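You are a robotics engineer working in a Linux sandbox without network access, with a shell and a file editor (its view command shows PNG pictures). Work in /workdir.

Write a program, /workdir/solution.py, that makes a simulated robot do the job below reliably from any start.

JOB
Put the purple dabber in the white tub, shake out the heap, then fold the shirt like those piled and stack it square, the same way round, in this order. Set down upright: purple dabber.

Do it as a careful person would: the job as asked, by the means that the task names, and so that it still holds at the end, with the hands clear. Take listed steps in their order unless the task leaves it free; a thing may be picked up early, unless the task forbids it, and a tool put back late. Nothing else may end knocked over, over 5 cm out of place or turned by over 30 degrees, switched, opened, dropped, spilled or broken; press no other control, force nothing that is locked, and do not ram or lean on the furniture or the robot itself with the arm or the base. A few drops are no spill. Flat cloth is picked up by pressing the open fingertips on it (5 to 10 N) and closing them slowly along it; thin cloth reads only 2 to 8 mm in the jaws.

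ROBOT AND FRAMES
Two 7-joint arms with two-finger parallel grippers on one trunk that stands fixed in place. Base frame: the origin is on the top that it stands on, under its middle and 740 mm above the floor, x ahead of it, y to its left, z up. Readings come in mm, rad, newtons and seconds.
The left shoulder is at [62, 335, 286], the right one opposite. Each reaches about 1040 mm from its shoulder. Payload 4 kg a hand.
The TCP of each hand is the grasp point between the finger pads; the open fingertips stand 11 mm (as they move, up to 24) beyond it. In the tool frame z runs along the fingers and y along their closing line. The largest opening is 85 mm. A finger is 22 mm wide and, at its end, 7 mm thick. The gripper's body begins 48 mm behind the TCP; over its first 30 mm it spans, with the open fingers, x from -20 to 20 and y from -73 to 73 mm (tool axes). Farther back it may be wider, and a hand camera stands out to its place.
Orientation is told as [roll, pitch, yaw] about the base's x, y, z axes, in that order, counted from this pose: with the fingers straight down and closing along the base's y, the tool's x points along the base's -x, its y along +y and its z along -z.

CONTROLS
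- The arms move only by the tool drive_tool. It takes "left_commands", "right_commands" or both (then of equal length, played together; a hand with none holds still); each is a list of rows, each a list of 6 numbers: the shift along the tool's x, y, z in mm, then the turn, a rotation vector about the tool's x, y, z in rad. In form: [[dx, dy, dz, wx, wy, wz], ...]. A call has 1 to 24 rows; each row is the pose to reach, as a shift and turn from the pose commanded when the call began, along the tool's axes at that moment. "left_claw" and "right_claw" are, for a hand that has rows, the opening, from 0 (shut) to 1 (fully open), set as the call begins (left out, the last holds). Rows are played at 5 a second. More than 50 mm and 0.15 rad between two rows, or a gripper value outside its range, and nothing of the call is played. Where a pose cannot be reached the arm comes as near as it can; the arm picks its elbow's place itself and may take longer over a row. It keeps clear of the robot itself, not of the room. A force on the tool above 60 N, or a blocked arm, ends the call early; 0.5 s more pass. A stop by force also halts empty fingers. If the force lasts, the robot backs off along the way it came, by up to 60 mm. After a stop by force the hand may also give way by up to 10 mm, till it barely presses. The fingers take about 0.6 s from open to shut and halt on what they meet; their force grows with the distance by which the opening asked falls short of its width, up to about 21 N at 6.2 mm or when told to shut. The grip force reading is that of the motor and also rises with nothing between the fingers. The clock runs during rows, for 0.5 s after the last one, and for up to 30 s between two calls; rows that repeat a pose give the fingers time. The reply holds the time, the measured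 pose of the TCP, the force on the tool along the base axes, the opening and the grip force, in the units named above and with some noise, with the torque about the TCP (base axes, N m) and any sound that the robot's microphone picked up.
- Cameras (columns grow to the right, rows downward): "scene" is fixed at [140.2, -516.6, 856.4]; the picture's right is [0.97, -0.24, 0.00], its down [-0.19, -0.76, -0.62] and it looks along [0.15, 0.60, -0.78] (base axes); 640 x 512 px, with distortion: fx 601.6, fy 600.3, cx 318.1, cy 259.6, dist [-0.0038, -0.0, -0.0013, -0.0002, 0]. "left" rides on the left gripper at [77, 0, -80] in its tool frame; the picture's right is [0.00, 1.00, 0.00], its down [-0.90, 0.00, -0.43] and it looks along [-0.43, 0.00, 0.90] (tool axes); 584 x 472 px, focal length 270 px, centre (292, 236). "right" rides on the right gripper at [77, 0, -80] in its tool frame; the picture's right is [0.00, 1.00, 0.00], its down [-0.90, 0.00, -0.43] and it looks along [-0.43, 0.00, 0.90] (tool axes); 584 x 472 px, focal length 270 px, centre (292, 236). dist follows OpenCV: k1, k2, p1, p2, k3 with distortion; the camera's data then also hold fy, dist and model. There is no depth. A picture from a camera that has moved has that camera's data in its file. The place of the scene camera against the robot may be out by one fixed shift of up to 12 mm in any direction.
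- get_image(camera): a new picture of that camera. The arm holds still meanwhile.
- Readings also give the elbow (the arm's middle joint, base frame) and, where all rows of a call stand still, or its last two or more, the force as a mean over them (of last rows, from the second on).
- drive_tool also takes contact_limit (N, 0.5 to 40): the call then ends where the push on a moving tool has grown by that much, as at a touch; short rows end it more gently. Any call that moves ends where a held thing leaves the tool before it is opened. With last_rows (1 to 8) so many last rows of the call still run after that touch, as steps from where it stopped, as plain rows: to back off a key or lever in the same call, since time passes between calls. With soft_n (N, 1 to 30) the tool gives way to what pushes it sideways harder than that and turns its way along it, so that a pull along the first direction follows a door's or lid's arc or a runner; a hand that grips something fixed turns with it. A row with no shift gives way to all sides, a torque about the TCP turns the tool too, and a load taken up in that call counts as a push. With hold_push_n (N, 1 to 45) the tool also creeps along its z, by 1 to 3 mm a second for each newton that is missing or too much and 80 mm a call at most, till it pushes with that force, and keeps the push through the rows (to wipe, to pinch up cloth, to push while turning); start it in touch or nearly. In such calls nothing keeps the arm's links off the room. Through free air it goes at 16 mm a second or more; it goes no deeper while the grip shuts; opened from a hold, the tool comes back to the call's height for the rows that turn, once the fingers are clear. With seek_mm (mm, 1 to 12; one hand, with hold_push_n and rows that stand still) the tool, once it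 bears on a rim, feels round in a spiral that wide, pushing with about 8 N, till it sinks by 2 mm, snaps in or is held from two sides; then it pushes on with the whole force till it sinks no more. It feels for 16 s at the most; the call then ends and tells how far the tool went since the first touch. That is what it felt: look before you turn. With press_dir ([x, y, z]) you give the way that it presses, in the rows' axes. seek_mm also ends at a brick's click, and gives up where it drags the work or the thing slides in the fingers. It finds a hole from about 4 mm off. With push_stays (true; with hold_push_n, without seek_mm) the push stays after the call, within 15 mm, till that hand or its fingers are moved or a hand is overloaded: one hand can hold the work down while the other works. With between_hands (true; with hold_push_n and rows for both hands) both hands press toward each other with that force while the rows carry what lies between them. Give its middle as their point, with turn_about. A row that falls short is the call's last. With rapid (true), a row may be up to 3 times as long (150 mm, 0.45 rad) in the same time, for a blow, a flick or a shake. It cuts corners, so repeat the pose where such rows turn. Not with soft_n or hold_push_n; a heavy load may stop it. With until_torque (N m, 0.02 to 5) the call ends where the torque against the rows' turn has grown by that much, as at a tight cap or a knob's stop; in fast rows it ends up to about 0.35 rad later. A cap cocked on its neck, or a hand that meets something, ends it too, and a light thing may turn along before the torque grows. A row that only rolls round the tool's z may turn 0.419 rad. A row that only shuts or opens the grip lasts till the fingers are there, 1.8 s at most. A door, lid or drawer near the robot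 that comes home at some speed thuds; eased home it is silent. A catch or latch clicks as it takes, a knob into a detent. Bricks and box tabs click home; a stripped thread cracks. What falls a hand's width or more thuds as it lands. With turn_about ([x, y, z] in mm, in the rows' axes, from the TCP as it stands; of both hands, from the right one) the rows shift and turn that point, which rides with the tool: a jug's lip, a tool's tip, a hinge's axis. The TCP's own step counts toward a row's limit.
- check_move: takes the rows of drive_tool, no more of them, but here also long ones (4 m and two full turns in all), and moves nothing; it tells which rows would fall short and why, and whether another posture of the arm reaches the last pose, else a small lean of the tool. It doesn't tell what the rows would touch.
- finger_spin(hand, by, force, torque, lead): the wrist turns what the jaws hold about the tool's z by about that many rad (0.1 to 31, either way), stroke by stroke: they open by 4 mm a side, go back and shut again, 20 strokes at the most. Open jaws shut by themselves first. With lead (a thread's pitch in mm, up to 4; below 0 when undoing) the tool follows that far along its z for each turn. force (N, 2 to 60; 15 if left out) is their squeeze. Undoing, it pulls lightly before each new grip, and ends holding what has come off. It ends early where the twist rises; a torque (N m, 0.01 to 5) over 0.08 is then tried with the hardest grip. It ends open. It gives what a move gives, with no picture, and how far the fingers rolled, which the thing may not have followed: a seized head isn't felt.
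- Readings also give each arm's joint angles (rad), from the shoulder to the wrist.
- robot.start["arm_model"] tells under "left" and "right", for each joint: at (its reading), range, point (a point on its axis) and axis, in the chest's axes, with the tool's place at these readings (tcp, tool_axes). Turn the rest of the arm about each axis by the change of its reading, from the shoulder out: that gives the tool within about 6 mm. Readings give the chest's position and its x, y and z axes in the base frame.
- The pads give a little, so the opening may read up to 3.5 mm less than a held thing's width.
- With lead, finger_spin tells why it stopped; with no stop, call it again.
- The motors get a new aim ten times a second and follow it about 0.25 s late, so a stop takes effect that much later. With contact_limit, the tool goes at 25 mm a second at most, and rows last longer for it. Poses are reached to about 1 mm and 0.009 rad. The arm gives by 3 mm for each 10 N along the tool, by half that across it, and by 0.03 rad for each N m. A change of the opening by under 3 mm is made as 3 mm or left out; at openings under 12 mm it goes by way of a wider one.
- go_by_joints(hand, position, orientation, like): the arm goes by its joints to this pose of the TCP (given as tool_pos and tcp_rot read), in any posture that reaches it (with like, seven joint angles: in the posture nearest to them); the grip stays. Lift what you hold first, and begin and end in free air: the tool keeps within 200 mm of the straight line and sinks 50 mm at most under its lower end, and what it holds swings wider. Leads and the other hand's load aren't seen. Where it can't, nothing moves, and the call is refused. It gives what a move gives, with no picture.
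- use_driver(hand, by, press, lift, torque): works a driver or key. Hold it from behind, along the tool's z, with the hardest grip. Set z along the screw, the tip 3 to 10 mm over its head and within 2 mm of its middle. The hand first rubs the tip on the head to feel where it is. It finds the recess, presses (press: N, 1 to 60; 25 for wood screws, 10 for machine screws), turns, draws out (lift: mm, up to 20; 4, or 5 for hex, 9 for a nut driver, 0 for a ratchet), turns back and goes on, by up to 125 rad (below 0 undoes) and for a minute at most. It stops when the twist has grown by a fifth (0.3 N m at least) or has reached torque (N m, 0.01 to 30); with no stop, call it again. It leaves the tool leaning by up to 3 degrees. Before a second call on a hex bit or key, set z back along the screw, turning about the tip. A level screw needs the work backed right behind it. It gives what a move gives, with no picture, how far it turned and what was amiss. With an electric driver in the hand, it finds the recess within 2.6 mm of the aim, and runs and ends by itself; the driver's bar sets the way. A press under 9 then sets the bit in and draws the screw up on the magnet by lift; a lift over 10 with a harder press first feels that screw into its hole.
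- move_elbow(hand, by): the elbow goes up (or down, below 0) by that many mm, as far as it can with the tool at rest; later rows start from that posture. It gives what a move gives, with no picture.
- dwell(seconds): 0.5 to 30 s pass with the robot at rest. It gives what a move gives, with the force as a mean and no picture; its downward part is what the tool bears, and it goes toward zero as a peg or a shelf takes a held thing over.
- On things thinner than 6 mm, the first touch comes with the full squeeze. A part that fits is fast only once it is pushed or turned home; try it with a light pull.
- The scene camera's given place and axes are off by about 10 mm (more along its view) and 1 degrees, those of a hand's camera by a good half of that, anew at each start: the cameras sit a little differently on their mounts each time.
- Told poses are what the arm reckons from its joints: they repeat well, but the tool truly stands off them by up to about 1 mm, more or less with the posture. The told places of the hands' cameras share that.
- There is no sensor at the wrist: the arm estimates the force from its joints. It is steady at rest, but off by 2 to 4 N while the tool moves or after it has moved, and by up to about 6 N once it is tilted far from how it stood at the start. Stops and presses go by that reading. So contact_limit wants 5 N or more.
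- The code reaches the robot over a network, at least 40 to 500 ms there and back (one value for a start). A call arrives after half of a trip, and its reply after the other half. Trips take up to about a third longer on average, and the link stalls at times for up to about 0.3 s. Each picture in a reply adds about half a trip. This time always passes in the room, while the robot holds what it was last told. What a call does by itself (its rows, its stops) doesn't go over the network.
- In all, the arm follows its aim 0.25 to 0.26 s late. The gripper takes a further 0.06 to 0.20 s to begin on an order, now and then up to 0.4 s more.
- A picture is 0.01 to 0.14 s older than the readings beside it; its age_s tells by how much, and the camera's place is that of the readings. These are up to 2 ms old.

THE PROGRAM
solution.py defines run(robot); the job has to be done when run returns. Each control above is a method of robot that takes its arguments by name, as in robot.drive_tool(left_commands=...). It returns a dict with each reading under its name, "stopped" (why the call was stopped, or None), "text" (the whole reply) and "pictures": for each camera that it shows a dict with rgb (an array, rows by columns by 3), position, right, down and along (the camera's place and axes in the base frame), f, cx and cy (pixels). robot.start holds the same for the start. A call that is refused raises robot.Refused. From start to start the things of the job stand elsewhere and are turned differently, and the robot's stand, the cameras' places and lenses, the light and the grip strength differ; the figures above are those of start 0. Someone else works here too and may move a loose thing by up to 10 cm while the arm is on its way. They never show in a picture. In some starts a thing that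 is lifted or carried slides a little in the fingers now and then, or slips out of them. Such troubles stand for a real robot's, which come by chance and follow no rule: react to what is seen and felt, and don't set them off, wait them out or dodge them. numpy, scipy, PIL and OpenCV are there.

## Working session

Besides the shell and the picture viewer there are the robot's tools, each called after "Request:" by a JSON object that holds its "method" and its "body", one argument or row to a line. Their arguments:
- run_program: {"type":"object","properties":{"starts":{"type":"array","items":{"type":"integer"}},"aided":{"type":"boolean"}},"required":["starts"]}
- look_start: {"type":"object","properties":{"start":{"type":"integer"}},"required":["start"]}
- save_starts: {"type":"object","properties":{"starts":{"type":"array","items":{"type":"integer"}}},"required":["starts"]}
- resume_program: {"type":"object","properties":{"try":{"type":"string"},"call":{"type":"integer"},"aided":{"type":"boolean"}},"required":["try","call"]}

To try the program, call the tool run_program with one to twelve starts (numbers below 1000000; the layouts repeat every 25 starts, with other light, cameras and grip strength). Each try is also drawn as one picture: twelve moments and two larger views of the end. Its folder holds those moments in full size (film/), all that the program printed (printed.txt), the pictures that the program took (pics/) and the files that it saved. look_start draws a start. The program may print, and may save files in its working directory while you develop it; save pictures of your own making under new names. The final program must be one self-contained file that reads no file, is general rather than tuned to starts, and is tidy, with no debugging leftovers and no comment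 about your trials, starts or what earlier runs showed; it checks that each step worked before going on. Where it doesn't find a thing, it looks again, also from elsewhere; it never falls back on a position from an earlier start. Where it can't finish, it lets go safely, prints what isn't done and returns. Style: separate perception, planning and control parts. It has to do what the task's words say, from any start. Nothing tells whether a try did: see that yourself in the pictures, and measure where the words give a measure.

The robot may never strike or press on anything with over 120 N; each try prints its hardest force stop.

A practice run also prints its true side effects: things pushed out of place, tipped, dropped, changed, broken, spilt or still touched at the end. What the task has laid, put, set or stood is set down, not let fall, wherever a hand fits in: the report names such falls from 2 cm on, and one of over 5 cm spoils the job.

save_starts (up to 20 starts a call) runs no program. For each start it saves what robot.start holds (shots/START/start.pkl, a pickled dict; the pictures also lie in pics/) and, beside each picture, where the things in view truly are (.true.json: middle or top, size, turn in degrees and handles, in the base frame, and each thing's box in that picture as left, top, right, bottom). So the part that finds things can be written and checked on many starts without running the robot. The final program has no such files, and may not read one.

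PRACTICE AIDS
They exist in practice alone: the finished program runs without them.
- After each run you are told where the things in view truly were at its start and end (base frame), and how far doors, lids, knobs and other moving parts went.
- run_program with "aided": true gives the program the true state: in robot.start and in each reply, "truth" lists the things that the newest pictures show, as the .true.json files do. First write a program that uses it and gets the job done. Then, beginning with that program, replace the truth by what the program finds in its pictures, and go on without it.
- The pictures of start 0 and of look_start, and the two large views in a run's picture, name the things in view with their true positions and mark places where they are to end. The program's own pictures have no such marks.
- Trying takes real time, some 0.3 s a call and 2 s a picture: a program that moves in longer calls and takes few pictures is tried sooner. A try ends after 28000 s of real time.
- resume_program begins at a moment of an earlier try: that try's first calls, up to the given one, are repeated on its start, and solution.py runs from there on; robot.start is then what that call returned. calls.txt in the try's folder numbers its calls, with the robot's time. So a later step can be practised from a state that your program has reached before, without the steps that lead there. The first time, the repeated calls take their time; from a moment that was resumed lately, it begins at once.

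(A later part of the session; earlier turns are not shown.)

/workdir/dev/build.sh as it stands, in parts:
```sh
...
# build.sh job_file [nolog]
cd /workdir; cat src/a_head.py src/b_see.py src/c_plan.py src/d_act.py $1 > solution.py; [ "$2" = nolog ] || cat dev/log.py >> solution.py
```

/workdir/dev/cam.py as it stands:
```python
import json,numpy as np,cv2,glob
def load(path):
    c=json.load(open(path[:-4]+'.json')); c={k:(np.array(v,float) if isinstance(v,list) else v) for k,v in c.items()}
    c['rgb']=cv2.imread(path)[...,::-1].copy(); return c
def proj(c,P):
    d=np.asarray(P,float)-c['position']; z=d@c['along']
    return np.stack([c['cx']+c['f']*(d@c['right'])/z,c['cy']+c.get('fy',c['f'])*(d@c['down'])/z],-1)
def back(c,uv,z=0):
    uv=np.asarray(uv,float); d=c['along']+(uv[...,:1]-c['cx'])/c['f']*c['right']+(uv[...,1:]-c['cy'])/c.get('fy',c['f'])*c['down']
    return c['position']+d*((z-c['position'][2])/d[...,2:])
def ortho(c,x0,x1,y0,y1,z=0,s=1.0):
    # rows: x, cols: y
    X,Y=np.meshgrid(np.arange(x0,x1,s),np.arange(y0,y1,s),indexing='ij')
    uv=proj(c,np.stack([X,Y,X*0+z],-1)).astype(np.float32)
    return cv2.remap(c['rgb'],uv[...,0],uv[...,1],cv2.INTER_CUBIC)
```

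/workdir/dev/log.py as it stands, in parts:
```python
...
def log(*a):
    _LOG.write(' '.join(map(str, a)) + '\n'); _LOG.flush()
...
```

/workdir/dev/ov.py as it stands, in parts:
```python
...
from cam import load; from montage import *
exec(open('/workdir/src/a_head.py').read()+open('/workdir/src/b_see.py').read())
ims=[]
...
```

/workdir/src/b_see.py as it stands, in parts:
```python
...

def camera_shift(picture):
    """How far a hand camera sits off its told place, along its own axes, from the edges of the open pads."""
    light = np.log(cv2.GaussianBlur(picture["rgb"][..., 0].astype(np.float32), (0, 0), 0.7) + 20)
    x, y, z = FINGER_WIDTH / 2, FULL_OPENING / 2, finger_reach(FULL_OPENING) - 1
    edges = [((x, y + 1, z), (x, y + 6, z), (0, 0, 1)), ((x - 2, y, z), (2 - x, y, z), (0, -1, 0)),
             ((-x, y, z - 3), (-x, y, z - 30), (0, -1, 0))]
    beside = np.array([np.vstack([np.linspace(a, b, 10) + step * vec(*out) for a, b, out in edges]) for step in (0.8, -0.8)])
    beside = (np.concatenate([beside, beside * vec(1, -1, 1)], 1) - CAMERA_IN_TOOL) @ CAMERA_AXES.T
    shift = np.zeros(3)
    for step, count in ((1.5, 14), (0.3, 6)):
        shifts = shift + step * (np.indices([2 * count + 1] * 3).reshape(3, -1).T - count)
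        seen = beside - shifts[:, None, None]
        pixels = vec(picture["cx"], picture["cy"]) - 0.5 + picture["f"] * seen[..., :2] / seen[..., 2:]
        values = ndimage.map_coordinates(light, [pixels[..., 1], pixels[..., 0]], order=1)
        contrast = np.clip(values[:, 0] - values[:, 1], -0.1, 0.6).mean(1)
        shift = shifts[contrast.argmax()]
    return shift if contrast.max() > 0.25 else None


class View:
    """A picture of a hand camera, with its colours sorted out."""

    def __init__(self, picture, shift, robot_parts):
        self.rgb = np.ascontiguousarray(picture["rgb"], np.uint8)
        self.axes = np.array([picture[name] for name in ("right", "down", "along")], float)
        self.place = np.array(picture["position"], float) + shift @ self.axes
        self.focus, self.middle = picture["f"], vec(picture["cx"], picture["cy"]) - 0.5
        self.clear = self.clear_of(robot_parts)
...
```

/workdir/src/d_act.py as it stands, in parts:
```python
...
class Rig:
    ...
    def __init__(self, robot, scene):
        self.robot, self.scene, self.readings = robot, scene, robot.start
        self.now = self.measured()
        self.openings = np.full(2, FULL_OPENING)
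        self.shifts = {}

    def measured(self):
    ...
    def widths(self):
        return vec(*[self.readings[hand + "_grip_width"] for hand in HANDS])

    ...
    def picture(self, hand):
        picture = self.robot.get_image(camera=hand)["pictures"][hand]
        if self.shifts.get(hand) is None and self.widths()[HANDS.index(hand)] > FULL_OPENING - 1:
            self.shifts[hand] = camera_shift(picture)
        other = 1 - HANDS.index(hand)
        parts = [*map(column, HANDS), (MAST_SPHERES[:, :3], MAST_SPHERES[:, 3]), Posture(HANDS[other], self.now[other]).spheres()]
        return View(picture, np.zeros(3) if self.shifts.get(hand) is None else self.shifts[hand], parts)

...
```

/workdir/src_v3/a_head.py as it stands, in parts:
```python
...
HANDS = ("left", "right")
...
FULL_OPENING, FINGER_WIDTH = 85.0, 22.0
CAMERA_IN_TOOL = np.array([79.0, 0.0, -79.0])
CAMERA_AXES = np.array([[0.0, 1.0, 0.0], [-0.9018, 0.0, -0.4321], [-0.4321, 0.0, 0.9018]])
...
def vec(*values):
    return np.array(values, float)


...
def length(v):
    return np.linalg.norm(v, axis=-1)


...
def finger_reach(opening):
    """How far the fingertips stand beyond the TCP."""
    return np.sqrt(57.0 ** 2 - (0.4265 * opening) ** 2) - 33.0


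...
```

```bash
cd /workdir; python3 - <<'EOF'
import re
p='src/b_see.py'; s=open(p).read()
a=s.index('def camera_shift'); b=s.index('class View')
s=s[:a]+'''def camera_shift(pictures):
    """How far a hand camera sits off its told place, along its own axes, from the edges of the open pads."""
    red = np.mean([picture["rgb"][..., 0] for picture in pictures], 0, np.float32)
    light = np.log(cv2.GaussianBlur(red, (0, 0), 0.7) + 20)
    focus, middle = pictures[0]["f"], vec(pictures[0]["cx"], pictures[0]["cy"]) - 0.5
    x, y, z = FINGER_WIDTH / 2, FULL_OPENING / 2, finger_reach(FULL_OPENING) - 1
    edges = [((x, y + 1, z), (x, y + 6, z), (0, 0, 1)), ((x - 2, y, z), (2 - x, y, z), (0, -1, 0)),
             ((-x, y, z - 3), (-x, y, z - 30), (0, -1, 0))]
    shift = np.zeros(3)
    for step, count, gap in ((1.5, 15, 1.4), (0.3, 9, 0.8)):
        beside = np.array([np.vstack([np.linspace(a, b, 10) + side * vec(*out) for a, b, out in edges]) for side in (gap, -gap)])
        beside = (np.concatenate([beside, beside * vec(1, -1, 1)], 1) - CAMERA_IN_TOOL) @ CAMERA_AXES.T
        shifts = shift + step * (np.indices([2 * count + 1] * 3).reshape(3, -1).T - count)
        seen = beside - shifts[:, None, None]
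        pixels = middle + focus * seen[..., :2] / seen[..., 2:]
        values = ndimage.map_coordinates(light, [pixels[..., 1], pixels[..., 0]], order=1)
        contrast = np.clip(values[:, 0] - values[:, 1], -0.1, 0.6).mean(1)
        shift = shifts[np.argmax(contrast - 0.006 * length(shifts / CAMERA_PLAY) ** 2)]
    return shift if contrast.max() > 0.25 else np.zeros(3)


'''+s[b:]
open(p,'w').write(s)
p='src/a_head.py'; s=open(p).read()
s=s.replace("CAMERA_IN_TOOL = np.array([79.0, 0.0, -79.0])","CAMERA_IN_TOOL, CAMERA_PLAY = np.array([79.0, 0.0, -79.0]), np.array([4.0, 4.0, 8.0])")
open(p,'w').write(s)
p='src/d_act.py'; s=open(p).read()
s=s.replace("        self.shifts = {}\n","        self.pad_pictures = {hand: [] for hand in HANDS}\n        self.shifts = dict.fromkeys(HANDS, np.zeros(3))\n")
s=s.replace('''        if self.shifts.get(hand) is None and self.widths()[HANDS.index(hand)] > FULL_OPENING - 1:
            self.shifts[hand] = camera_shift(picture)
''','''        if len(self.pad_pictures[hand]) < 4 and self.widths()[HANDS.index(hand)] > FULL_OPENING - 1:
            self.pad_pictures[hand].append(picture)
            self.shifts[hand] = camera_shift(self.pad_pictures[hand])
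''')
s=s.replace("np.zeros(3) if self.shifts.get(hand) is None else self.shifts[hand]","self.shifts[hand]")
open(p,'w').write(s)
EOF
cd runs; for s in 105 106; do echo == $s; awk '/^REDO/{exit} {print}' 032_start$s/log.txt | grep -av '^  find\|^  camera\|truth\|travel\|get_image\|^   ' | sed 's/np.float64//g; s/array//g' | cut -c1-210 | sed -n '8,200p' | grep -av 'let_go\|raise_elb' | head -90; done
```

```text
== 105
  shows_tub 0.0s -> np.True_
#18 set_down<move_dabber<put_dabber_in_tub t=47.3 (74s cpu 3) L(400 64 223) w85.2 F(-0 1 -0) e28 R(463 -315 54) w21.6 F(1 3 1) e49 stopped in row 13 (right hand): the force on the tool changed by as much as was
hem (14.0, None) roof None area 28009.336853794026
  plan_corner_hang 3.1s -> 4.3 Hold(side=1, turns=([-183.,  -41.])) Frame(origin=([170.,  60.]), heading=(-15.0)) 
#31 pinch<hang_by_corners<shake_out t=73.1 (135s cpu 7) L(170 -93 24) w42.8 F(0 1 6) e36 R(198 -277 26) w41.7 F(2 2 2) e60  
#32 set_jaws<pinch<hang_by_corners t=78.8 (279s cpu 7) L(168 -95 26) w6.0 F(-5 -1 10) e34 R(198 -277 27) w4.1 F(0 2 4) e61  
#33 follow<carry<stretch_and_shake t=81.6 (355s cpu 7) L(168 1 401) w5.3 F(-0 -1 -2) e11 R(201 -259 403) w4.1 F(1 -0 -2) e89  
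#35 follow<carry<stretch_and_shake t=85.0 (423s cpu 7) L(235 234 503) w5.3 F(-2 -0 0) e49 R(141 -127 505) w4.1 F(0 1 0) e195  
#37 stretch_and_shake<hang_by_corners<shake_out t=89.7 (514s cpu 7) L(245 274 502) w5.3 F(-2 -3 -0) e84 R(131 -169 505) w4.1 F(2 4 -0) e82  
#38 stretch_and_shake<hang_by_corners<shake_out t=91.8 (555s cpu 7) L(245 274 503) w5.3 F(-1 -2 -0) e80 R(132 -170 506) w4.1 F(2 3 -2) e71  
#39 follow<carry<hang_by_corners t=94.2 (589s cpu 7) L(334 248 273) w5.3 F(-1 0 0) e13 R(219 -186 276) w4.1 F(2 3 -0) e17  
#40 follow<carry<hang_by_corners t=97.1 (618s cpu 7) L(488 129 79) w5.3 F(-1 1 -0) e66 R(410 -160 80) w4.1 F(-1 0 -2) e38  
hem ((6.008624537583295), (Frame(origin=([237.,  40.]), heading=(-16.097347377408354)), (294.93090545803057))) roof None area 82838.98481832826
  plan_hem_hang 3.0s -> 4.9 Hold(side=-1, turns=([-225., -135.])) Frame(origin=([100.,  30.]), heading=0) 
#48 pinch<hang_by_hem<shake_out t=116.1 (672s cpu 10) L(290 160 25) w36.0 F(-3 1 13) e3 R(216 -90 25) w36.7 F(2 0 3) e27  
#49 set_jaws<pinch<hang_by_hem t=121.7 (717s cpu 10) L(290 159 27) w6.8 F(-1 1 15) e2 R(217 -89 26) w4.1 F(3 1 8) e26  
#50 follow<carry<stretch_and_shake t=123.1 (729s cpu 10) L(329 149 121) w0.0 F(-0 -0 -1) e12 R(257 -102 123) w4.1 F(1 1 -2) e38 stopped in row 4 (left hand): the held thing left the tool; the commanded pose is 
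trouble stopped in row 4 (left hand): the held thing left the tool; the commanded pose is now the measured one
#51 set_jaws<put_down<fold_and_stack t=124.4 (737s cpu 10) L(329 149 120) w41.7 F(0 -1 -1) e12 R(256 -102 123) w4.1 F(0 1 -3) e38  
#52 follow<put_down<fold_and_stack t=127.8 (763s cpu 11) L(388 257 207) w41.7 F(-0 -0 -0) e16 R(252 -104 506) w4.1 F(0 1 -2) e21  
#53 follow<put_down<fold_and_stack t=131.2 (783s cpu 11) L(400 217 224) w41.7 F(-1 -0 1) e13 R(292 -166 583) w4.1 F(-0 2 -1) e2  
#54 follow<put_down<fold_and_stack t=134.6 (805s cpu 11) L(399 318 224) w41.7 F(-1 0 -0) e20 R(285 -64 354) w4.1 F(3 -1 -2) e6  
#55 follow<put_down<fold_and_stack t=138.4 (841s cpu 11) L(399 561 224) w41.7 F(-1 -1 0) e66 R(244 180 55) w4.1 F(1 2 -1) e44  
hem (14.0, None) roof None area 53664.43703862287
  plan_corner_hang 2.4s -> 2.4 Hold(side=1, turns=([-183.,  -89.])) Frame(origin=([170.,  60.]), heading=(-15.0)) 
#65 pinch<hang_by_corners<shake_out t=161.2 (890s cpu 14) L(255 190 25) w42.8 F(-1 -0 7) e2 R(245 -127 23) w46.4 F(0 0 11) e1  
#66 set_jaws<pinch<hang_by_corners t=167.0 (942s cpu 14) L(256 190 27) w3.6 F(1 1 11) e3 R(246 -126 26) w6.5 F(1 1 10) e2  
#67 follow<carry<stretch_and_shake t=169.3 (966s cpu 14) L(244 198 318) w3.6 F(-1 -0 0) e16 R(234 -125 319) w6.5 F(1 -1 -1) e9  
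#68 follow<carry<stretch_and_shake t=171.3 (982s cpu 14) L(229 211 504) w3.6 F(-1 -1 -0) e15 R(146 -103 505) w6.5 F(3 2 -2) e7  
#69 stretch_and_shake<hang_by_corners<shake_out t=174.8 (1011s cpu 14) L(245 275 504) w3.6 F(-2 -3 -1) e29 R(130 -169 504) w6.8 F(-1 4 -1) e14  
#70 stretch_and_shake<hang_by_corners<shake_out t=176.9 (1030s cpu 14) L(245 275 504) w3.6 F(-1 -2 -2) e26 R(131 -170 504) w6.8 F(0 4 -2) e24  
#71 follow<carry<hang_by_corners t=179.4 (1053s cpu 14) L(333 248 273) w3.6 F(-2 -0 0) e7 R(219 -187 275) w6.5 F(2 2 -1) e26  
#72 follow<carry<hang_by_corners t=182.2 (1079s cpu 14) L(487 131 79) w3.6 F(-1 -0 1) e9 R(411 -160 78) w6.5 F(2 2 0) e46  
hem (14.0, None) roof None area 66089.64541713301
  plan_corner_hang 2.1s -> 2.1 Hold(side=1, turns=([-207.,  -45.])) Frame(origin=([170.,  60.]), heading=(-15.0)) 
#80 pinch<hang_by_corners<shake_out t=198.7 (1116s cpu 16) L(372 126 24) w42.3 F(-2 1 9) e8 R(322 -158 24) w42.0 F(1 2 5) e13  
#81 set_jaws<pinch<hang_by_corners t=204.4 (1165s cpu 16) L(372 126 26) w6.0 F(-4 1 14) e9 R(322 -158 26) w5.3 F(3 -2 10) e14  
#82 follow<carry<stretch_and_shake t=207.4 (1204s cpu 16) L(345 138 319) w5.6 F(-1 -1 -0) e8 R(295 -147 319) w4.4 F(1 2 -1) e4  
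#83 follow<carry<stretch_and_shake t=209.7 (1221s cpu 17) L(224 196 504) w5.6 F(-1 -0 -0) e5 R(151 -86 505) w4.4 F(1 2 -3) e26  
#84 stretch_and_shake<hang_by_corners<shake_out t=212.0 (1243s cpu 17) L(232 222 503) w5.6 F(-2 -2 1) e10 R(144 -113 504) w4.4 F(1 4 -2) e39 stopped in row 1 (right hand): the force on the tool changed by as mu
#85 stretch_and_shake<hang_by_corners<shake_out t=214.1 (1259s cpu 17) L(230 218 503) w5.6 F(-2 -2 -1) e7 R(146 -109 504) w2.7 F(2 4 -2) e35  
#86 follow<carry<hang_by_corners t=216.5 (1275s cpu 17) L(318 191 273) w5.6 F(-0 -1 1) e6 R(234 -128 274) w2.7 F(-1 4 -0) e1  
#87 follow<carry<hang_by_corners t=218.6 (1290s cpu 17) L(488 131 78) w5.6 F(-0 0 0) e6 R(410 -160 79) w2.7 F(-1 1 -0) e27  
hem (14.0, None) roof None area 92156.82842364191
  plan_corner_hang 2.7s -> 2.2 Hold(side=1, turns=([-181.,  -40.])) Frame(origin=([170.,  60.]), heading=(-15.0)) 
#94 pinch<hang_by_corners<shake_out t=233.0 (1324s cpu 20) L(503 134 22) w42.3 F(-1 0 3) e5 R(293 -148 24) w42.0 F(-1 1 6) e21  
#95 set_jaws<pinch<hang_by_corners t=235.1 (1346s cpu 20) L(504 133 24) w2.4 F(-2 0 6) e6 R(294 -146 26) w4.8 F(0 2 9) e22  
#96 follow<carry<stretch_and_shake t=237.5 (1374s cpu 20) L(468 144 319) w2.4 F(-0 0 -0) e2 R(258 -138 319) w4.4 F(3 2 -2) e4  
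#97 follow<carry<stretch_and_shake t=240.2 (1406s cpu 20) L(232 226 503) w2.4 F(0 -0 -0) e7 R(142 -117 504) w4.4 F(1 0 -0) e49  
#98 stretch_and_shake<hang_by_corners<shake_out t=243.0 (1435s cpu 20) L(245 275 504) w2.4 F(-1 -5 -1) e42 R(130 -168 504) w4.4 F(2 6 -2) e52  
#99 stretch_and_shake<hang_by_corners<shake_out t=245.1 (1465s cpu 20) L(245 275 504) w2.4 F(-2 -6 -1) e40 R(131 -169 504) w4.4 F(2 5 -1) e38  
#100 follow<carry<hang_by_corners t=247.6 (1508s cpu 20) L(333 248 274) w2.4 F(-3 -3 0) e8 R(219 -186 275) w4.4 F(1 6 -1) e2  
#101 follow<carry<hang_by_corners t=250.6 (1583s cpu 20) L(488 131 79) w2.4 F(-1 -1 -1) e24 R(410 -161 79) w4.4 F(2 1 -2) e9  
hem ((6.463584141257018), (Frame(origin=([281.,  46.]), heading=(-14.822818602179424)), (299.16958478373186))) roof None area 73116.14101819777
  plan_hem_hang 4.6s -> 5.0 Hold(side=-1, turns=([-225., -135.])) Frame(origin=([100.,  30.]), heading=0) 
#108 pinch<hang_by_hem<shake_out t=270.6 (1645s cpu 25) L(332 170 25) w36.4 F(-1 0 11) e1 R(263 -87 25) w36.0 F(1 -0 6) e9  
#109 set_jaws<pinch<hang_by_hem t=276.2 (1722s cpu 25) L(332 169 26) w6.8 F(0 -0 12) e0 R(264 -86 26) w7.1 F(2 1 9) e9  
#110 follow<carry<stretch_and_shake t=279.2 (1784s cpu 25) L(440 142 348) w4.1 F(-2 -1 -1) e1 R(372 -117 348) w3.6 F(3 2 -2) e6  
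#111 follow<carry<stretch_and_shake t=281.7 (1820s cpu 25) L(507 166 544) w4.1 F(-2 -2 -0) e5 R(506 -107 544) w3.2 F(1 0 -2) e4  
#112 stretch_and_shake<hang_by_hem<shake_out t=282.6 (1830s cpu 25) L(506 170 543) w4.1 F(-1 -2 -1) e6 R(506 -110 543) w3.2 F(1 4 -1) e4  
#113 stretch_and_shake<hang_by_hem<shake_out t=285.1 (1852s cpu 25) L(507 170 544) w4.1 F(-2 -1 0) e6 R(506 -111 544) w3.2 F(0 3 -0) e3  
#114 follow<carry<hang_by_hem t=287.8 (1884s cpu 25) L(371 167 259) w4.1 F(-0 -2 1) e1 R(370 -108 260) w3.2 F(2 4 -1) e8  
#115 follow<carry<hang_by_hem t=290.5 (1929s cpu 25) L(121 161 43) w4.1 F(-1 -2 1) e9 R(118 -106 44) w3.2 F(2 2 1) e1  
frame Frame(origin=([94., 25.]), heading=(0.9714217257530209)) area 134288 cut False roof None
  plan_corner_hang 2.2s -> 2.4 Hold(side=-1, turns=([-91., -91.])) Frame(origin=([510.,  10.]), heading=(-165.0)) 
#124 pinch<hang_by_corners<shake_out t=308.6 (1966s cpu 28) L(457 166 24) w42.8 F(-2 -0 9) e50 R(464 -104 24) w42.3 F(0 -0 4) e26  
#125 set_jaws<pinch<hang_by_corners t=314.2 (2051s cpu 28) L(458 165 26) w4.8 F(-0 -1 10) e50 R(465 -102 26) w5.6 F(-0 2 5) e26  
#126 follow<carry<stretch_and_shake t=316.7 (2127s cpu 28) L(460 161 319) w4.4 F(-2 -2 0) e32 R(467 -109 320) w3.2 F(0 3 -1) e17  
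#127 follow<carry<stretch_and_shake t=318.8 (2180s cpu 28) L(453 136 504) w4.4 F(0 -1 -2) e30 R(521 -128 504) w3.2 F(1 2 -1) e11  
#128 stretch_and_shake<hang_by_corners<shake_out t=320.4 (2227s cpu 28) L(450 144 504) w3.2 F(-0 -6 -1) e29 R(522 -135 504) w3.2 F(-1 4 -2) e10 stopped in row 1 (left hand): the force on the tool changed by as 
#129 stretch_and_shake<hang_by_corners<shake_out t=322.9 (2294s cpu 28) L(451 141 505) w3.2 F(1 -5 0) e25 R(522 -132 504) w3.2 F(1 6 -1) e8  
#130 follow<carry<hang_by_corners t=325.2 (2362s cpu 28) L(368 115 275) w3.2 F(-0 -3 -0) e18 R(438 -152 274) w3.2 F(-0 6 -2) e11  
#131 follow<carry<hang_by_corners t=327.2 (2426s cpu 28) L(195 67 80) w3.2 F(-1 -2 0) e40 R(269 -196 80) w3.2 F(0 3 -1) e11  
hem (14.0, None) roof None area 91767.4713233656
  plan_corner_hang 3.1s -> 2.4 Hold(side=1, turns=([ -25., -171.])) Frame(origin=([170.,  60.]), heading=(-15.0)) 
#138 pinch<hang_by_corners<shake_out t=343.9 (2494s cpu 32) L(203 127 25) w42.8 F(-0 -0 8) e42 R(306 -242 23) w42.3 F(1 1 1) e20  
#139 set_jaws<pinch<hang_by_corners t=345.7 (2517s cpu 32) L(205 125 27) w4.1 F(1 -1 12) e41 R(307 -241 24) w3.2 F(2 2 5) e18  
#140 follow<carry<stretch_and_shake t=348.7 (2550s cpu 32) L(193 147 320) w4.1 F(0 1 0) e58 R(295 -223 319) w3.2 F(2 1 -2) e42  
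#141 follow<carry<stretch_and_shake t=351.5 (2579s cpu 32) L(236 242 504) w4.1 F(-2 0 0) e206 R(140 -134 505) w3.2 F(2 1 -0) e1  
#143 stretch_and_shake<hang_by_corners<shake_out t=356.2 (2627s cpu 32) L(245 277 505) w4.1 F(-2 -5 -0) e111 R(132 -172 504) w3.2 F(3 7 -0) e22  
#144 stretch_and_shake<hang_by_corners<shake_out t=358.4 (2656s cpu 32) L(245 277 504) w4.1 F(-2 -5 -1) e106 R(132 -172 505) w2.7 F(3 5 -2) e30  
#145 follow<carry<hang_by_corners t=360.7 (2691s cpu 32) L(333 251 274) w4.1 F(-2 -2 1) e18 R(220 -188 276) w2.7 F(1 4 -2) e30  
#146 follow<carry<hang_by_corners t=362.9 (2741s cpu 32) L(487 132 79) w4.1 F(-1 0 0) e90 R(411 -163 79) w2.7 F(-1 0 1) e53  
hem ((9.58138049286817), (Frame(origin=([277.,  41.]), heading=(-17.80420606393757)), (303.35761181195335))) roof None area 67712.63013661563
  plan_hem_hang 4.7s -> 4.9 Hold(side=-1, turns=([ -45., -135.])) Frame(origin=([100.,  30.]), heading=0) 
#154 pinch<hang_by_hem<shake_out t=382.2 (2841s cpu 37) L(334 166 26) w36.4 F(-1 0 9) e10 R(252 -95 25) w36.7 F(1 0 3) e2  
#155 set_jaws<pinch<hang_by_hem t=387.9 (2906s cpu 37) L(336 164 27) w3.6 F(-1 -2 13) e10 R(254 -93 26) w4.4 F(1 2 8) e1  
#156 follow<carry<stretch_and_shake t=390.8 (2954s cpu 37) L(440 132 348) w3.6 F(-1 -1 0) e11 R(359 -131 349) w4.1 F(0 1 -3) e1  
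#157 follow<carry<stretch_and_shake t=393.7 (2993s cpu 37) L(506 169 543) w3.6 F(-1 -1 0) e15 R(507 -110 544) w4.1 F(1 2 -2) e7  
#158 stretch_and_shake<hang_by_hem<shake_out t=394.6 (3001s cpu 37) L(506 170 543) w3.6 F(-1 -1 -1) e15 R(506 -114 544) w4.1 F(1 0 -2) e7  
== 106
  shows_tub 0.0s -> np.True_
#18 set_down<move_dabber<put_dabber_in_tub t=46.7 (73s cpu 3) L(401 43 224) w85.1 F(-0 2 -1) e27 R(426 -336 53) w21.7 F(-0 -0 -0) e9 stopped in row 17 (right hand): the force on the tool changed by as much as w
hem (14.0, None) roof None area 27668.584526037914
  plan_corner_hang 3.1s -> 3.1 Hold(side=1, turns=([ -6., -47.])) Frame(origin=([170.,  60.]), heading=(-15.0)) 
#27 pinch<hang_by_corners<shake_out t=66.0 (122s cpu 7) L(242 -113 23) w42.8 F(0 1 3) e2 R(227 -292 25) w42.4 F(0 -0 2) e16  
#28 set_jaws<pinch<hang_by_corners t=71.7 (260s cpu 7) L(241 -113 25) w6.5 F(-1 1 6) e1 R(229 -292 26) w6.1 F(3 -3 7) e15  
#29 follow<carry<stretch_and_shake t=74.6 (337s cpu 7) L(233 -10 403) w6.1 F(1 1 -0) e3 R(210 -268 402) w4.4 F(0 -1 -0) e38  
#30 follow<carry<stretch_and_shake t=77.1 (380s cpu 7) L(235 234 503) w6.1 F(1 1 0) e71 R(142 -123 506) w4.4 F(0 -1 -1) e136  
#33 stretch_and_shake<hang_by_corners<shake_out t=82.6 (474s cpu 7) L(246 275 504) w0.0 F(0 1 -0) e107 R(132 -168 505) w4.4 F(-0 -0 -1) e76 stopped in row 1 (left hand): the held thing left the tool; the comman
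trouble stopped in row 1 (left hand): the held thing left the tool; the commanded pose is now the measured one
#34 set_jaws<put_down<fold_and_stack t=83.9 (503s cpu 7) L(246 275 503) w41.6 F(0 1 -0) e107 R(132 -168 505) w4.4 F(-0 -0 -1) e76  
#35 follow<put_down<fold_and_stack t=87.8 (568s cpu 8) L(400 213 224) w41.6 F(0 2 1) e47 R(191 -162 583) w4.4 F(0 -1 0) e55  
#36 follow<put_down<fold_and_stack t=91.0 (598s cpu 8) L(400 328 224) w41.6 F(1 1 -0) e48 R(276 -53 354) w4.4 F(1 -1 -0) e9  
#37 follow<put_down<fold_and_stack t=94.2 (627s cpu 8) L(400 570 224) w41.6 F(1 2 -0) e91 R(234 190 53) w4.4 F(0 -1 -1) e78  
hem (14.0, None) roof None area 49684.97109258063
  plan_corner_hang 2.3s -> 1.9 Hold(side=1, turns=([-90., -39.])) Frame(origin=([170.,  60.]), heading=(-15.0)) 
#49 pinch<hang_by_corners<shake_out t=116.3 (701s cpu 11) L(221 126 24) w45.6 F(-0 -0 9) e26 R(354 -167 25) w42.8 F(-1 -1 10) e19  
#50 set_jaws<pinch<hang_by_corners t=118.6 (722s cpu 11) L(221 127 27) w4.0 F(-0 -0 14) e25 R(356 -166 27) w4.8 F(1 0 14) e19  
#51 follow<carry<stretch_and_shake t=120.9 (746s cpu 11) L(201 140 319) w3.6 F(-0 2 -2) e1 R(337 -155 319) w4.8 F(-0 -1 -0) e9  
#52 follow<carry<stretch_and_shake t=124.3 (771s cpu 11) L(230 214 504) w3.6 F(0 -0 -0) e51 R(146 -104 504) w4.4 F(0 -0 1) e49  
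#53 stretch_and_shake<hang_by_corners<shake_out t=127.7 (800s cpu 11) L(245 275 504) w4.0 F(-1 -4 -1) e103 R(131 -168 503) w4.4 F(2 4 -2) e59  
#54 stretch_and_shake<hang_by_corners<shake_out t=129.8 (819s cpu 11) L(246 275 504) w4.0 F(-1 -4 -1) e100 R(132 -168 504) w4.4 F(2 3 -0) e51  
#55 follow<carry<hang_by_corners t=132.1 (843s cpu 11) L(334 248 274) w4.0 F(-0 -3 -0) e18 R(220 -185 274) w4.4 F(2 3 -0) e8  
#56 follow<carry<hang_by_corners t=134.2 (858s cpu 11) L(489 130 79) w3.6 F(-0 2 -0) e89 R(412 -159 78) w4.0 F(1 -1 1) e24  
hem (14.0, None) roof None area 49962.89810558577
  plan_corner_hang 2.8s -> 1.9 Hold(side=1, turns=([-139.,  -41.])) Frame(origin=([170.,  60.]), heading=(-15.0)) 
#64 pinch<hang_by_corners<shake_out t=151.2 (901s cpu 14) L(498 224 22) w42.0 F(1 2 3) e20 R(329 31 24) w42.4 F(-1 -0 8) e22  
#65 set_jaws<pinch<hang_by_corners t=156.9 (954s cpu 14) L(497 224 24) w4.8 F(-2 1 7) e24 R(330 31 26) w3.6 F(1 -2 12) e22  
#66 follow<carry<stretch_and_shake t=159.8 (986s cpu 14) L(441 206 402) w4.8 F(0 2 -0) e7 R(272 12 401) w3.6 F(-0 -1 0) e16  
#67 follow<carry<stretch_and_shake t=162.2 (1004s cpu 14) L(221 181 504) w4.8 F(2 1 -2) e1 R(155 -70 504) w3.6 F(0 0 0) e6  
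#68 stretch_and_shake<hang_by_corners<shake_out t=166.9 (1039s cpu 14) L(245 275 504) w4.8 F(-1 -3 -1) e57 R(131 -168 503) w3.6 F(2 3 1) e0  
#69 stretch_and_shake<hang_by_corners<shake_out t=169.1 (1058s cpu 14) L(245 274 504) w4.8 F(-0 -3 -2) e55 R(132 -169 504) w3.6 F(1 3 -0) e7  
#70 follow<carry<hang_by_corners t=171.6 (1077s cpu 14) L(334 248 274) w4.4 F(0 -1 -0) e9 R(220 -186 275) w3.6 F(1 2 0) e18  
#71 follow<carry<hang_by_corners t=173.8 (1096s cpu 14) L(488 130 79) w4.4 F(1 1 -1) e36 R(411 -159 78) w3.6 F(0 -0 1) e32  
hem ((5.537162662377854), (Frame(origin=([221.,  47.]), heading=(-13.934891739997425)), (304.3952603430656))) roof None area 87738.26355235693
  plan_hem_hang 4.0s -> 4.7 Hold(side=-1, turns=([-225.,   45.])) Frame(origin=([100.,  30.]), heading=0) 
#79 pinch<hang_by_hem<shake_out t=192.5 (1143s cpu 19) L(272 174 25) w35.5 F(1 -0 7) e18 R(206 -86 24) w42.8 F(1 -1 15) e13  
#80 set_jaws<pinch<hang_by_hem t=194.8 (1170s cpu 19) L(274 173 26) w4.0 F(1 -2 11) e18 R(206 -86 26) w3.6 F(0 0 14) e13  
#81 follow<carry<stretch_and_shake t=197.7 (1214s cpu 19) L(381 148 348) w4.0 F(-1 -0 -1) e6 R(315 -116 348) w3.2 F(1 0 0) e6  
#82 follow<carry<stretch_and_shake t=200.4 (1238s cpu 19) L(508 169 543) w4.0 F(-1 1 -1) e3 R(507 -107 543) w3.2 F(-1 0 0) e7  
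#83 stretch_and_shake<hang_by_hem<shake_out t=201.4 (1252s cpu 19) L(508 170 544) w4.0 F(0 0 -0) e3 R(506 -109 543) w3.2 F(-1 1 1) e7  
#84 stretch_and_shake<hang_by_hem<shake_out t=204.0 (1273s cpu 19) L(507 170 544) w4.0 F(1 0 -0) e1 R(507 -109 543) w2.9 F(0 1 1) e5  
#85 follow<carry<hang_by_hem t=206.7 (1295s cpu 19) L(372 166 259) w4.0 F(0 0 0) e4 R(371 -107 259) w2.9 F(0 0 -0) e10  
#86 follow<carry<hang_by_hem t=209.5 (1320s cpu 19) L(120 160 42) w4.0 F(1 1 0) e10 R(121 -104 44) w2.9 F(1 -0 1) e13  
frame Frame(origin=([95., 26.]), heading=(0.7029250710768459)) area 133224 cut False roof None
  plan_corner_hang 3.0s -> 2.7 Hold(side=-1, turns=([-88., -88.])) Frame(origin=([510.,  20.]), heading=(-165.0)) 
#96 pinch<hang_by_corners<shake_out t=230.7 (1363s cpu 22) L(469 165 24) w42.0 F(1 1 8) e45 R(460 -104 25) w41.6 F(-0 -0 9) e52  
#97 set_jaws<pinch<hang_by_corners t=236.3 (1425s cpu 22) L(470 164 26) w7.2 F(0 -1 10) e45 R(460 -101 27) w4.4 F(0 2 10) e52  
#98 follow<carry<stretch_and_shake t=239.2 (1460s cpu 22) L(471 162 319) w3.2 F(-0 -1 -2) e29 R(462 -106 320) w4.0 F(1 2 -1) e37  
#99 follow<carry<stretch_and_shake t=241.2 (1477s cpu 22) L(454 145 504) w2.9 F(1 -3 -1) e27 R(520 -117 505) w4.0 F(0 3 -1) e27  
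#100 stretch_and_shake<hang_by_corners<shake_out t=243.0 (1509s cpu 22) L(451 153 504) w3.2 F(2 -6 -0) e26 R(522 -123 506) w4.0 F(-1 6 -1) e27 stopped in row 1 (right hand): the force on the tool changed by as 
#101 stretch_and_shake<hang_by_corners<shake_out t=245.5 (1551s cpu 22) L(452 150 504) w2.9 F(1 -4 -0) e23 R(522 -122 505) w4.0 F(-1 4 -0) e28  
#102 follow<carry<hang_by_corners t=247.8 (1590s cpu 23) L(368 124 276) w2.9 F(2 -4 -1) e15 R(438 -141 275) w4.0 F(0 4 0) e33  
#103 follow<carry<hang_by_corners t=250.0 (1615s cpu 23) L(197 77 80) w2.9 F(-0 -3 0) e36 R(270 -185 80) w4.0 F(-1 3 -0) e31  
hem (14.0, None) roof None area 95648.28091167248
  plan_corner_hang 3.2s -> 2.4 Hold(side=1, turns=([  -3., -133.])) Frame(origin=([170.,  60.]), heading=(-15.0)) 
#112 pinch<hang_by_corners<shake_out t=270.8 (1655s cpu 26) L(438 112 24) w42.4 F(1 0 7) e60 R(289 -223 24) w42.4 F(0 -0 6) e9  
#113 set_jaws<pinch<hang_by_corners t=276.5 (1731s cpu 26) L(440 112 26) w7.6 F(2 -0 9) e61 R(292 -220 26) w3.6 F(5 2 9) e8  
#114 follow<carry<stretch_and_shake t=278.8 (1799s cpu 26) L(407 132 319) w6.1 F(0 -0 -1) e33 R(260 -206 318) w3.2 F(1 -0 0) e16  
#115 follow<carry<stretch_and_shake t=281.1 (1827s cpu 26) L(234 237 504) w6.1 F(0 2 1) e77 R(141 -124 504) w3.2 F(1 -1 1) e81  
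#118 stretch_and_shake<hang_by_corners<shake_out t=285.5 (1894s cpu 26) L(244 278 504) w0.0 F(0 1 0) e107 R(131 -166 503) w3.2 F(0 -1 -1) e87 stopped in row 1 (left hand): the held thing left the tool; the comm
trouble stopped in row 1 (left hand): the held thing left the tool; the commanded pose is now the measured one
#119 set_jaws<put_down<fold_and_stack t=286.8 (1912s cpu 26) L(244 278 504) w41.6 F(0 1 -0) e107 R(131 -166 503) w3.2 F(0 -1 -1) e87  
#120 follow<put_down<fold_and_stack t=290.9 (1952s cpu 27) L(400 215 224) w41.6 F(0 1 0) e44 R(177 -164 582) w3.2 F(0 -1 -1) e34  
#121 follow<put_down<fold_and_stack t=295.0 (1985s cpu 27) L(400 268 224) w41.6 F(0 1 -0) e40 R(285 -114 428) w3.2 F(1 -2 0) e7  
#122 follow<put_down<fold_and_stack t=299.4 (2103s cpu 27) L(399 571 224) w41.6 F(1 -0 -0) e89 R(236 190 54) w3.2 F(1 0 0) e28  
hem (14.0, None) roof None area 38321.02280297863
  plan_corner_hang 1.8s -> 2.5 Hold(side=1, turns=([ -9., -41.])) Frame(origin=([170.,  60.]), heading=(-15.0)) 
#130 pinch<hang_by_corners<shake_out t=316.4 (2282s cpu 30) L(218 193 24) w42.0 F(0 1 5) e22 R(225 -115 26) w42.8 F(-2 -1 14) e19  
#131 set_jaws<pinch<hang_by_corners t=322.1 (2498s cpu 30) L(218 192 26) w3.2 F(1 2 10) e21 R(225 -113 28) w6.8 F(-3 2 20) e16  
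#132 follow<carry<stretch_and_shake t=324.5 (2527s cpu 30) L(214 198 319) w3.2 F(1 0 -1) e10 R(219 -114 318) w5.1 F(1 -0 -1) e4  
#133 follow<carry<stretch_and_shake t=326.5 (2544s cpu 30) L(228 207 504) w3.2 F(0 1 1) e31 R(147 -98 504) w5.1 F(0 -0 -0) e27  
#134 stretch_and_shake<hang_by_corners<shake_out t=329.4 (2569s cpu 30) L(238 245 504) w3.2 F(-2 -4 -1) e63 R(139 -137 504) w5.1 F(1 5 -1) e32 stopped in row 2 (right hand): the force on the tool changed by as 
#135 stretch_and_shake<hang_by_corners<shake_out t=331.5 (2587s cpu 30) L(237 241 504) w3.2 F(-1 -3 0) e59 R(140 -135 504) w5.1 F(1 3 -0) e29  
#136 follow<carry<hang_by_corners t=333.8 (2607s cpu 30) L(324 216 274) w3.2 F(-1 -2 -0) e11 R(228 -152 274) w5.1 F(2 3 -1) e1  
#137 follow<carry<hang_by_corners t=336.1 (2633s cpu 30) L(488 131 78) w3.2 F(0 0 -1) e60 R(409 -161 78) w5.1 F(-0 -0 1) e3  
hem ((4.291604366849703), (Frame(origin=([260., 106.]), heading=(-30.210328610561945)), (292.47138907194))) roof None area 84846.83088090652
  plan_hem_hang 4.8s -> 4.7 Hold(side=-1, turns=([-45.,  45.])) Frame(origin=([100.,  30.]), heading=0) 
#144 pinch<hang_by_hem<shake_out t=353.6 (2704s cpu 35) L(340 211 25) w36.5 F(-1 1 9) e20 R(208 -14 25) w35.5 F(-1 -1 8) e46  
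#145 set_jaws<pinch<hang_by_hem t=355.9 (2743s cpu 35) L(342 210 26) w3.2 F(0 -2 11) e20 R(209 -12 26) w4.0 F(2 -0 9) e46  
#146 follow<carry<stretch_and_shake t=359.0 (2787s cpu 35) L(436 153 348) w3.2 F(-1 -0 -3) e18 R(306 -73 348) w4.0 F(1 -0 -0) e19  
#147 follow<carry<stretch_and_shake t=362.2 (2834s cpu 35) L(507 161 543) w3.2 F(-1 1 -1) e30 R(506 -104 543) w3.6 F(0 0 0) e33  
#148 stretch_and_shake<hang_by_hem<shake_out t=363.3 (2844s cpu 35) L(506 168 544) w3.2 F(1 -2 -1) e31 R(505 -111 543) w3.6 F(1 2 -0) e33  
#149 stretch_and_shake<hang_by_hem<shake_out t=365.8 (2863s cpu 35) L(507 169 543) w3.2 F(0 -1 -0) e28 R(505 -112 543) w3.6 F(1 2 -0) e29  
#150 follow<carry<hang_by_hem t=368.6 (2885s cpu 35) L(372 167 259) w3.2 F(0 -2 -0) e19 R(371 -108 260) w3.6 F(1 1 1) e38  
#151 follow<carry<hang_by_hem t=371.2 (2923s cpu 35) L(121 161 43) w3.2 F(2 -2 -1) e33 R(120 -105 44) w3.6 F(1 3 -1) e45  
frame Frame(origin=([100.,  36.]), heading=(-0.627253226230201)) area 134905 cut False roof [288. -17.]
  plan_half_fold 11.6s -> 5.6 Hold(side=-1, turns=([0., 0.])) Frame(origin=([290., 100.]), heading=-75) 
#161 pinch<fold_in_half<fold_and_stack t=399.9 (2997s cpu 47) L(304 171 25) w38.0 F(-1 2 10) e14 R(300 -102 25) w38.0 F(1 -0 9) e26  
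#162 set_jaws<pinch<fold_in_half t=402.3 (3036s cpu 47) L(304 171 26) w4.0 F(-0 1 11) e13 R(300 -102 26) w3.6 F(1 -0 12) e26  
```

```bash
cd /workdir/dev; python3 rc.py 032:105; cp ../viz/s.png ../viz/a.png; python3 rc.py 032:106; cp ../viz/s.png ../viz/b.png; for d in ../runs/032_start*; do echo "$(basename $d) $(awk '/^REDO/{f=1; print "|"} /plan_corner_hang/{print "C"} /plan_hem_hang/{print "H"} /plan_half_fold/{print "F"} /^packet_error/{printf "P%d\n",$2} /^trouble/{print "(" $2 $3 $4 $8 $9 $10 ")"}' $d/log.txt | tr '\n' ' ')"; done
```

```text
032_start100 C H F P-11 | C (theclothslippedhand) C C C C C (stoppedinrowtheheldthing) C C C C H F P-5 
032_start101 C H F P-9 | C C (apinchtook) C C C (theclothslippedhand) C C C C (stoppedinrowtheheldthing) C (stoppedinrowtheheldthing) C H C C C H F P-2 
032_start102 C H F P-10 | C C C C C C C C (theshirtdoes) C C C H H F P-6 
032_start103 C H F P-6 | C H C C C C (stoppedinrowtheheldthing) C C C C C C C C (theshirtdoes) H C C (theclothslippedhand) C C C C C C C C (apinchtook) H H C C C H C C C (theshirtdoes) (finaltheshirtflat) 
032_start105 C H (stoppedinrowtheheldthing) C C C H C C H C (theclothslippedhand) C H C C H C C (stoppedinrowtheheldthing) C H F P-7 | C C C C C C C (stoppedinrowtheheldthing) C C C C C H C H F P-1 
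032_start106 C (stoppedinrowtheheldthing) C C H C C (stoppedinrowtheheldthing) C H F P-7 | C C (apinchtook) C (stoppedinrowtheheldthing) C C C C C C H C C (theshirtdoes) H H C H H C (theclothslippedhand) C (anarmfellpose) (finalanarmitspose) 
032_start108 C H F P-4 | C C H C C C C C (theshirtdoes) H H F P-6 
032_start111 C H F P-7 | C C C C C C C C (theshirtdoes) H F P-5 
032_start115 
032_start117 C H F P-8 | C C (stoppedinrowtheheldthing) C (stoppedinrowtheheldthing) C C C C C C C C (theshirtdoes) C (stoppedinrowtheheldthing) C H C C (stoppedinrowtheheldthing) (finalstoppedinhand):theheld) 
032_start118 C H F P0 | C C (stoppedinrowtheforceon) C (stoppedinrowtheheldthing) C H F P-6 
032_start119 C H F P-8 | C C C (theclothslippedhand) C C C C H (stoppedinrowtheheldthing) C C C C H F P-10 
```

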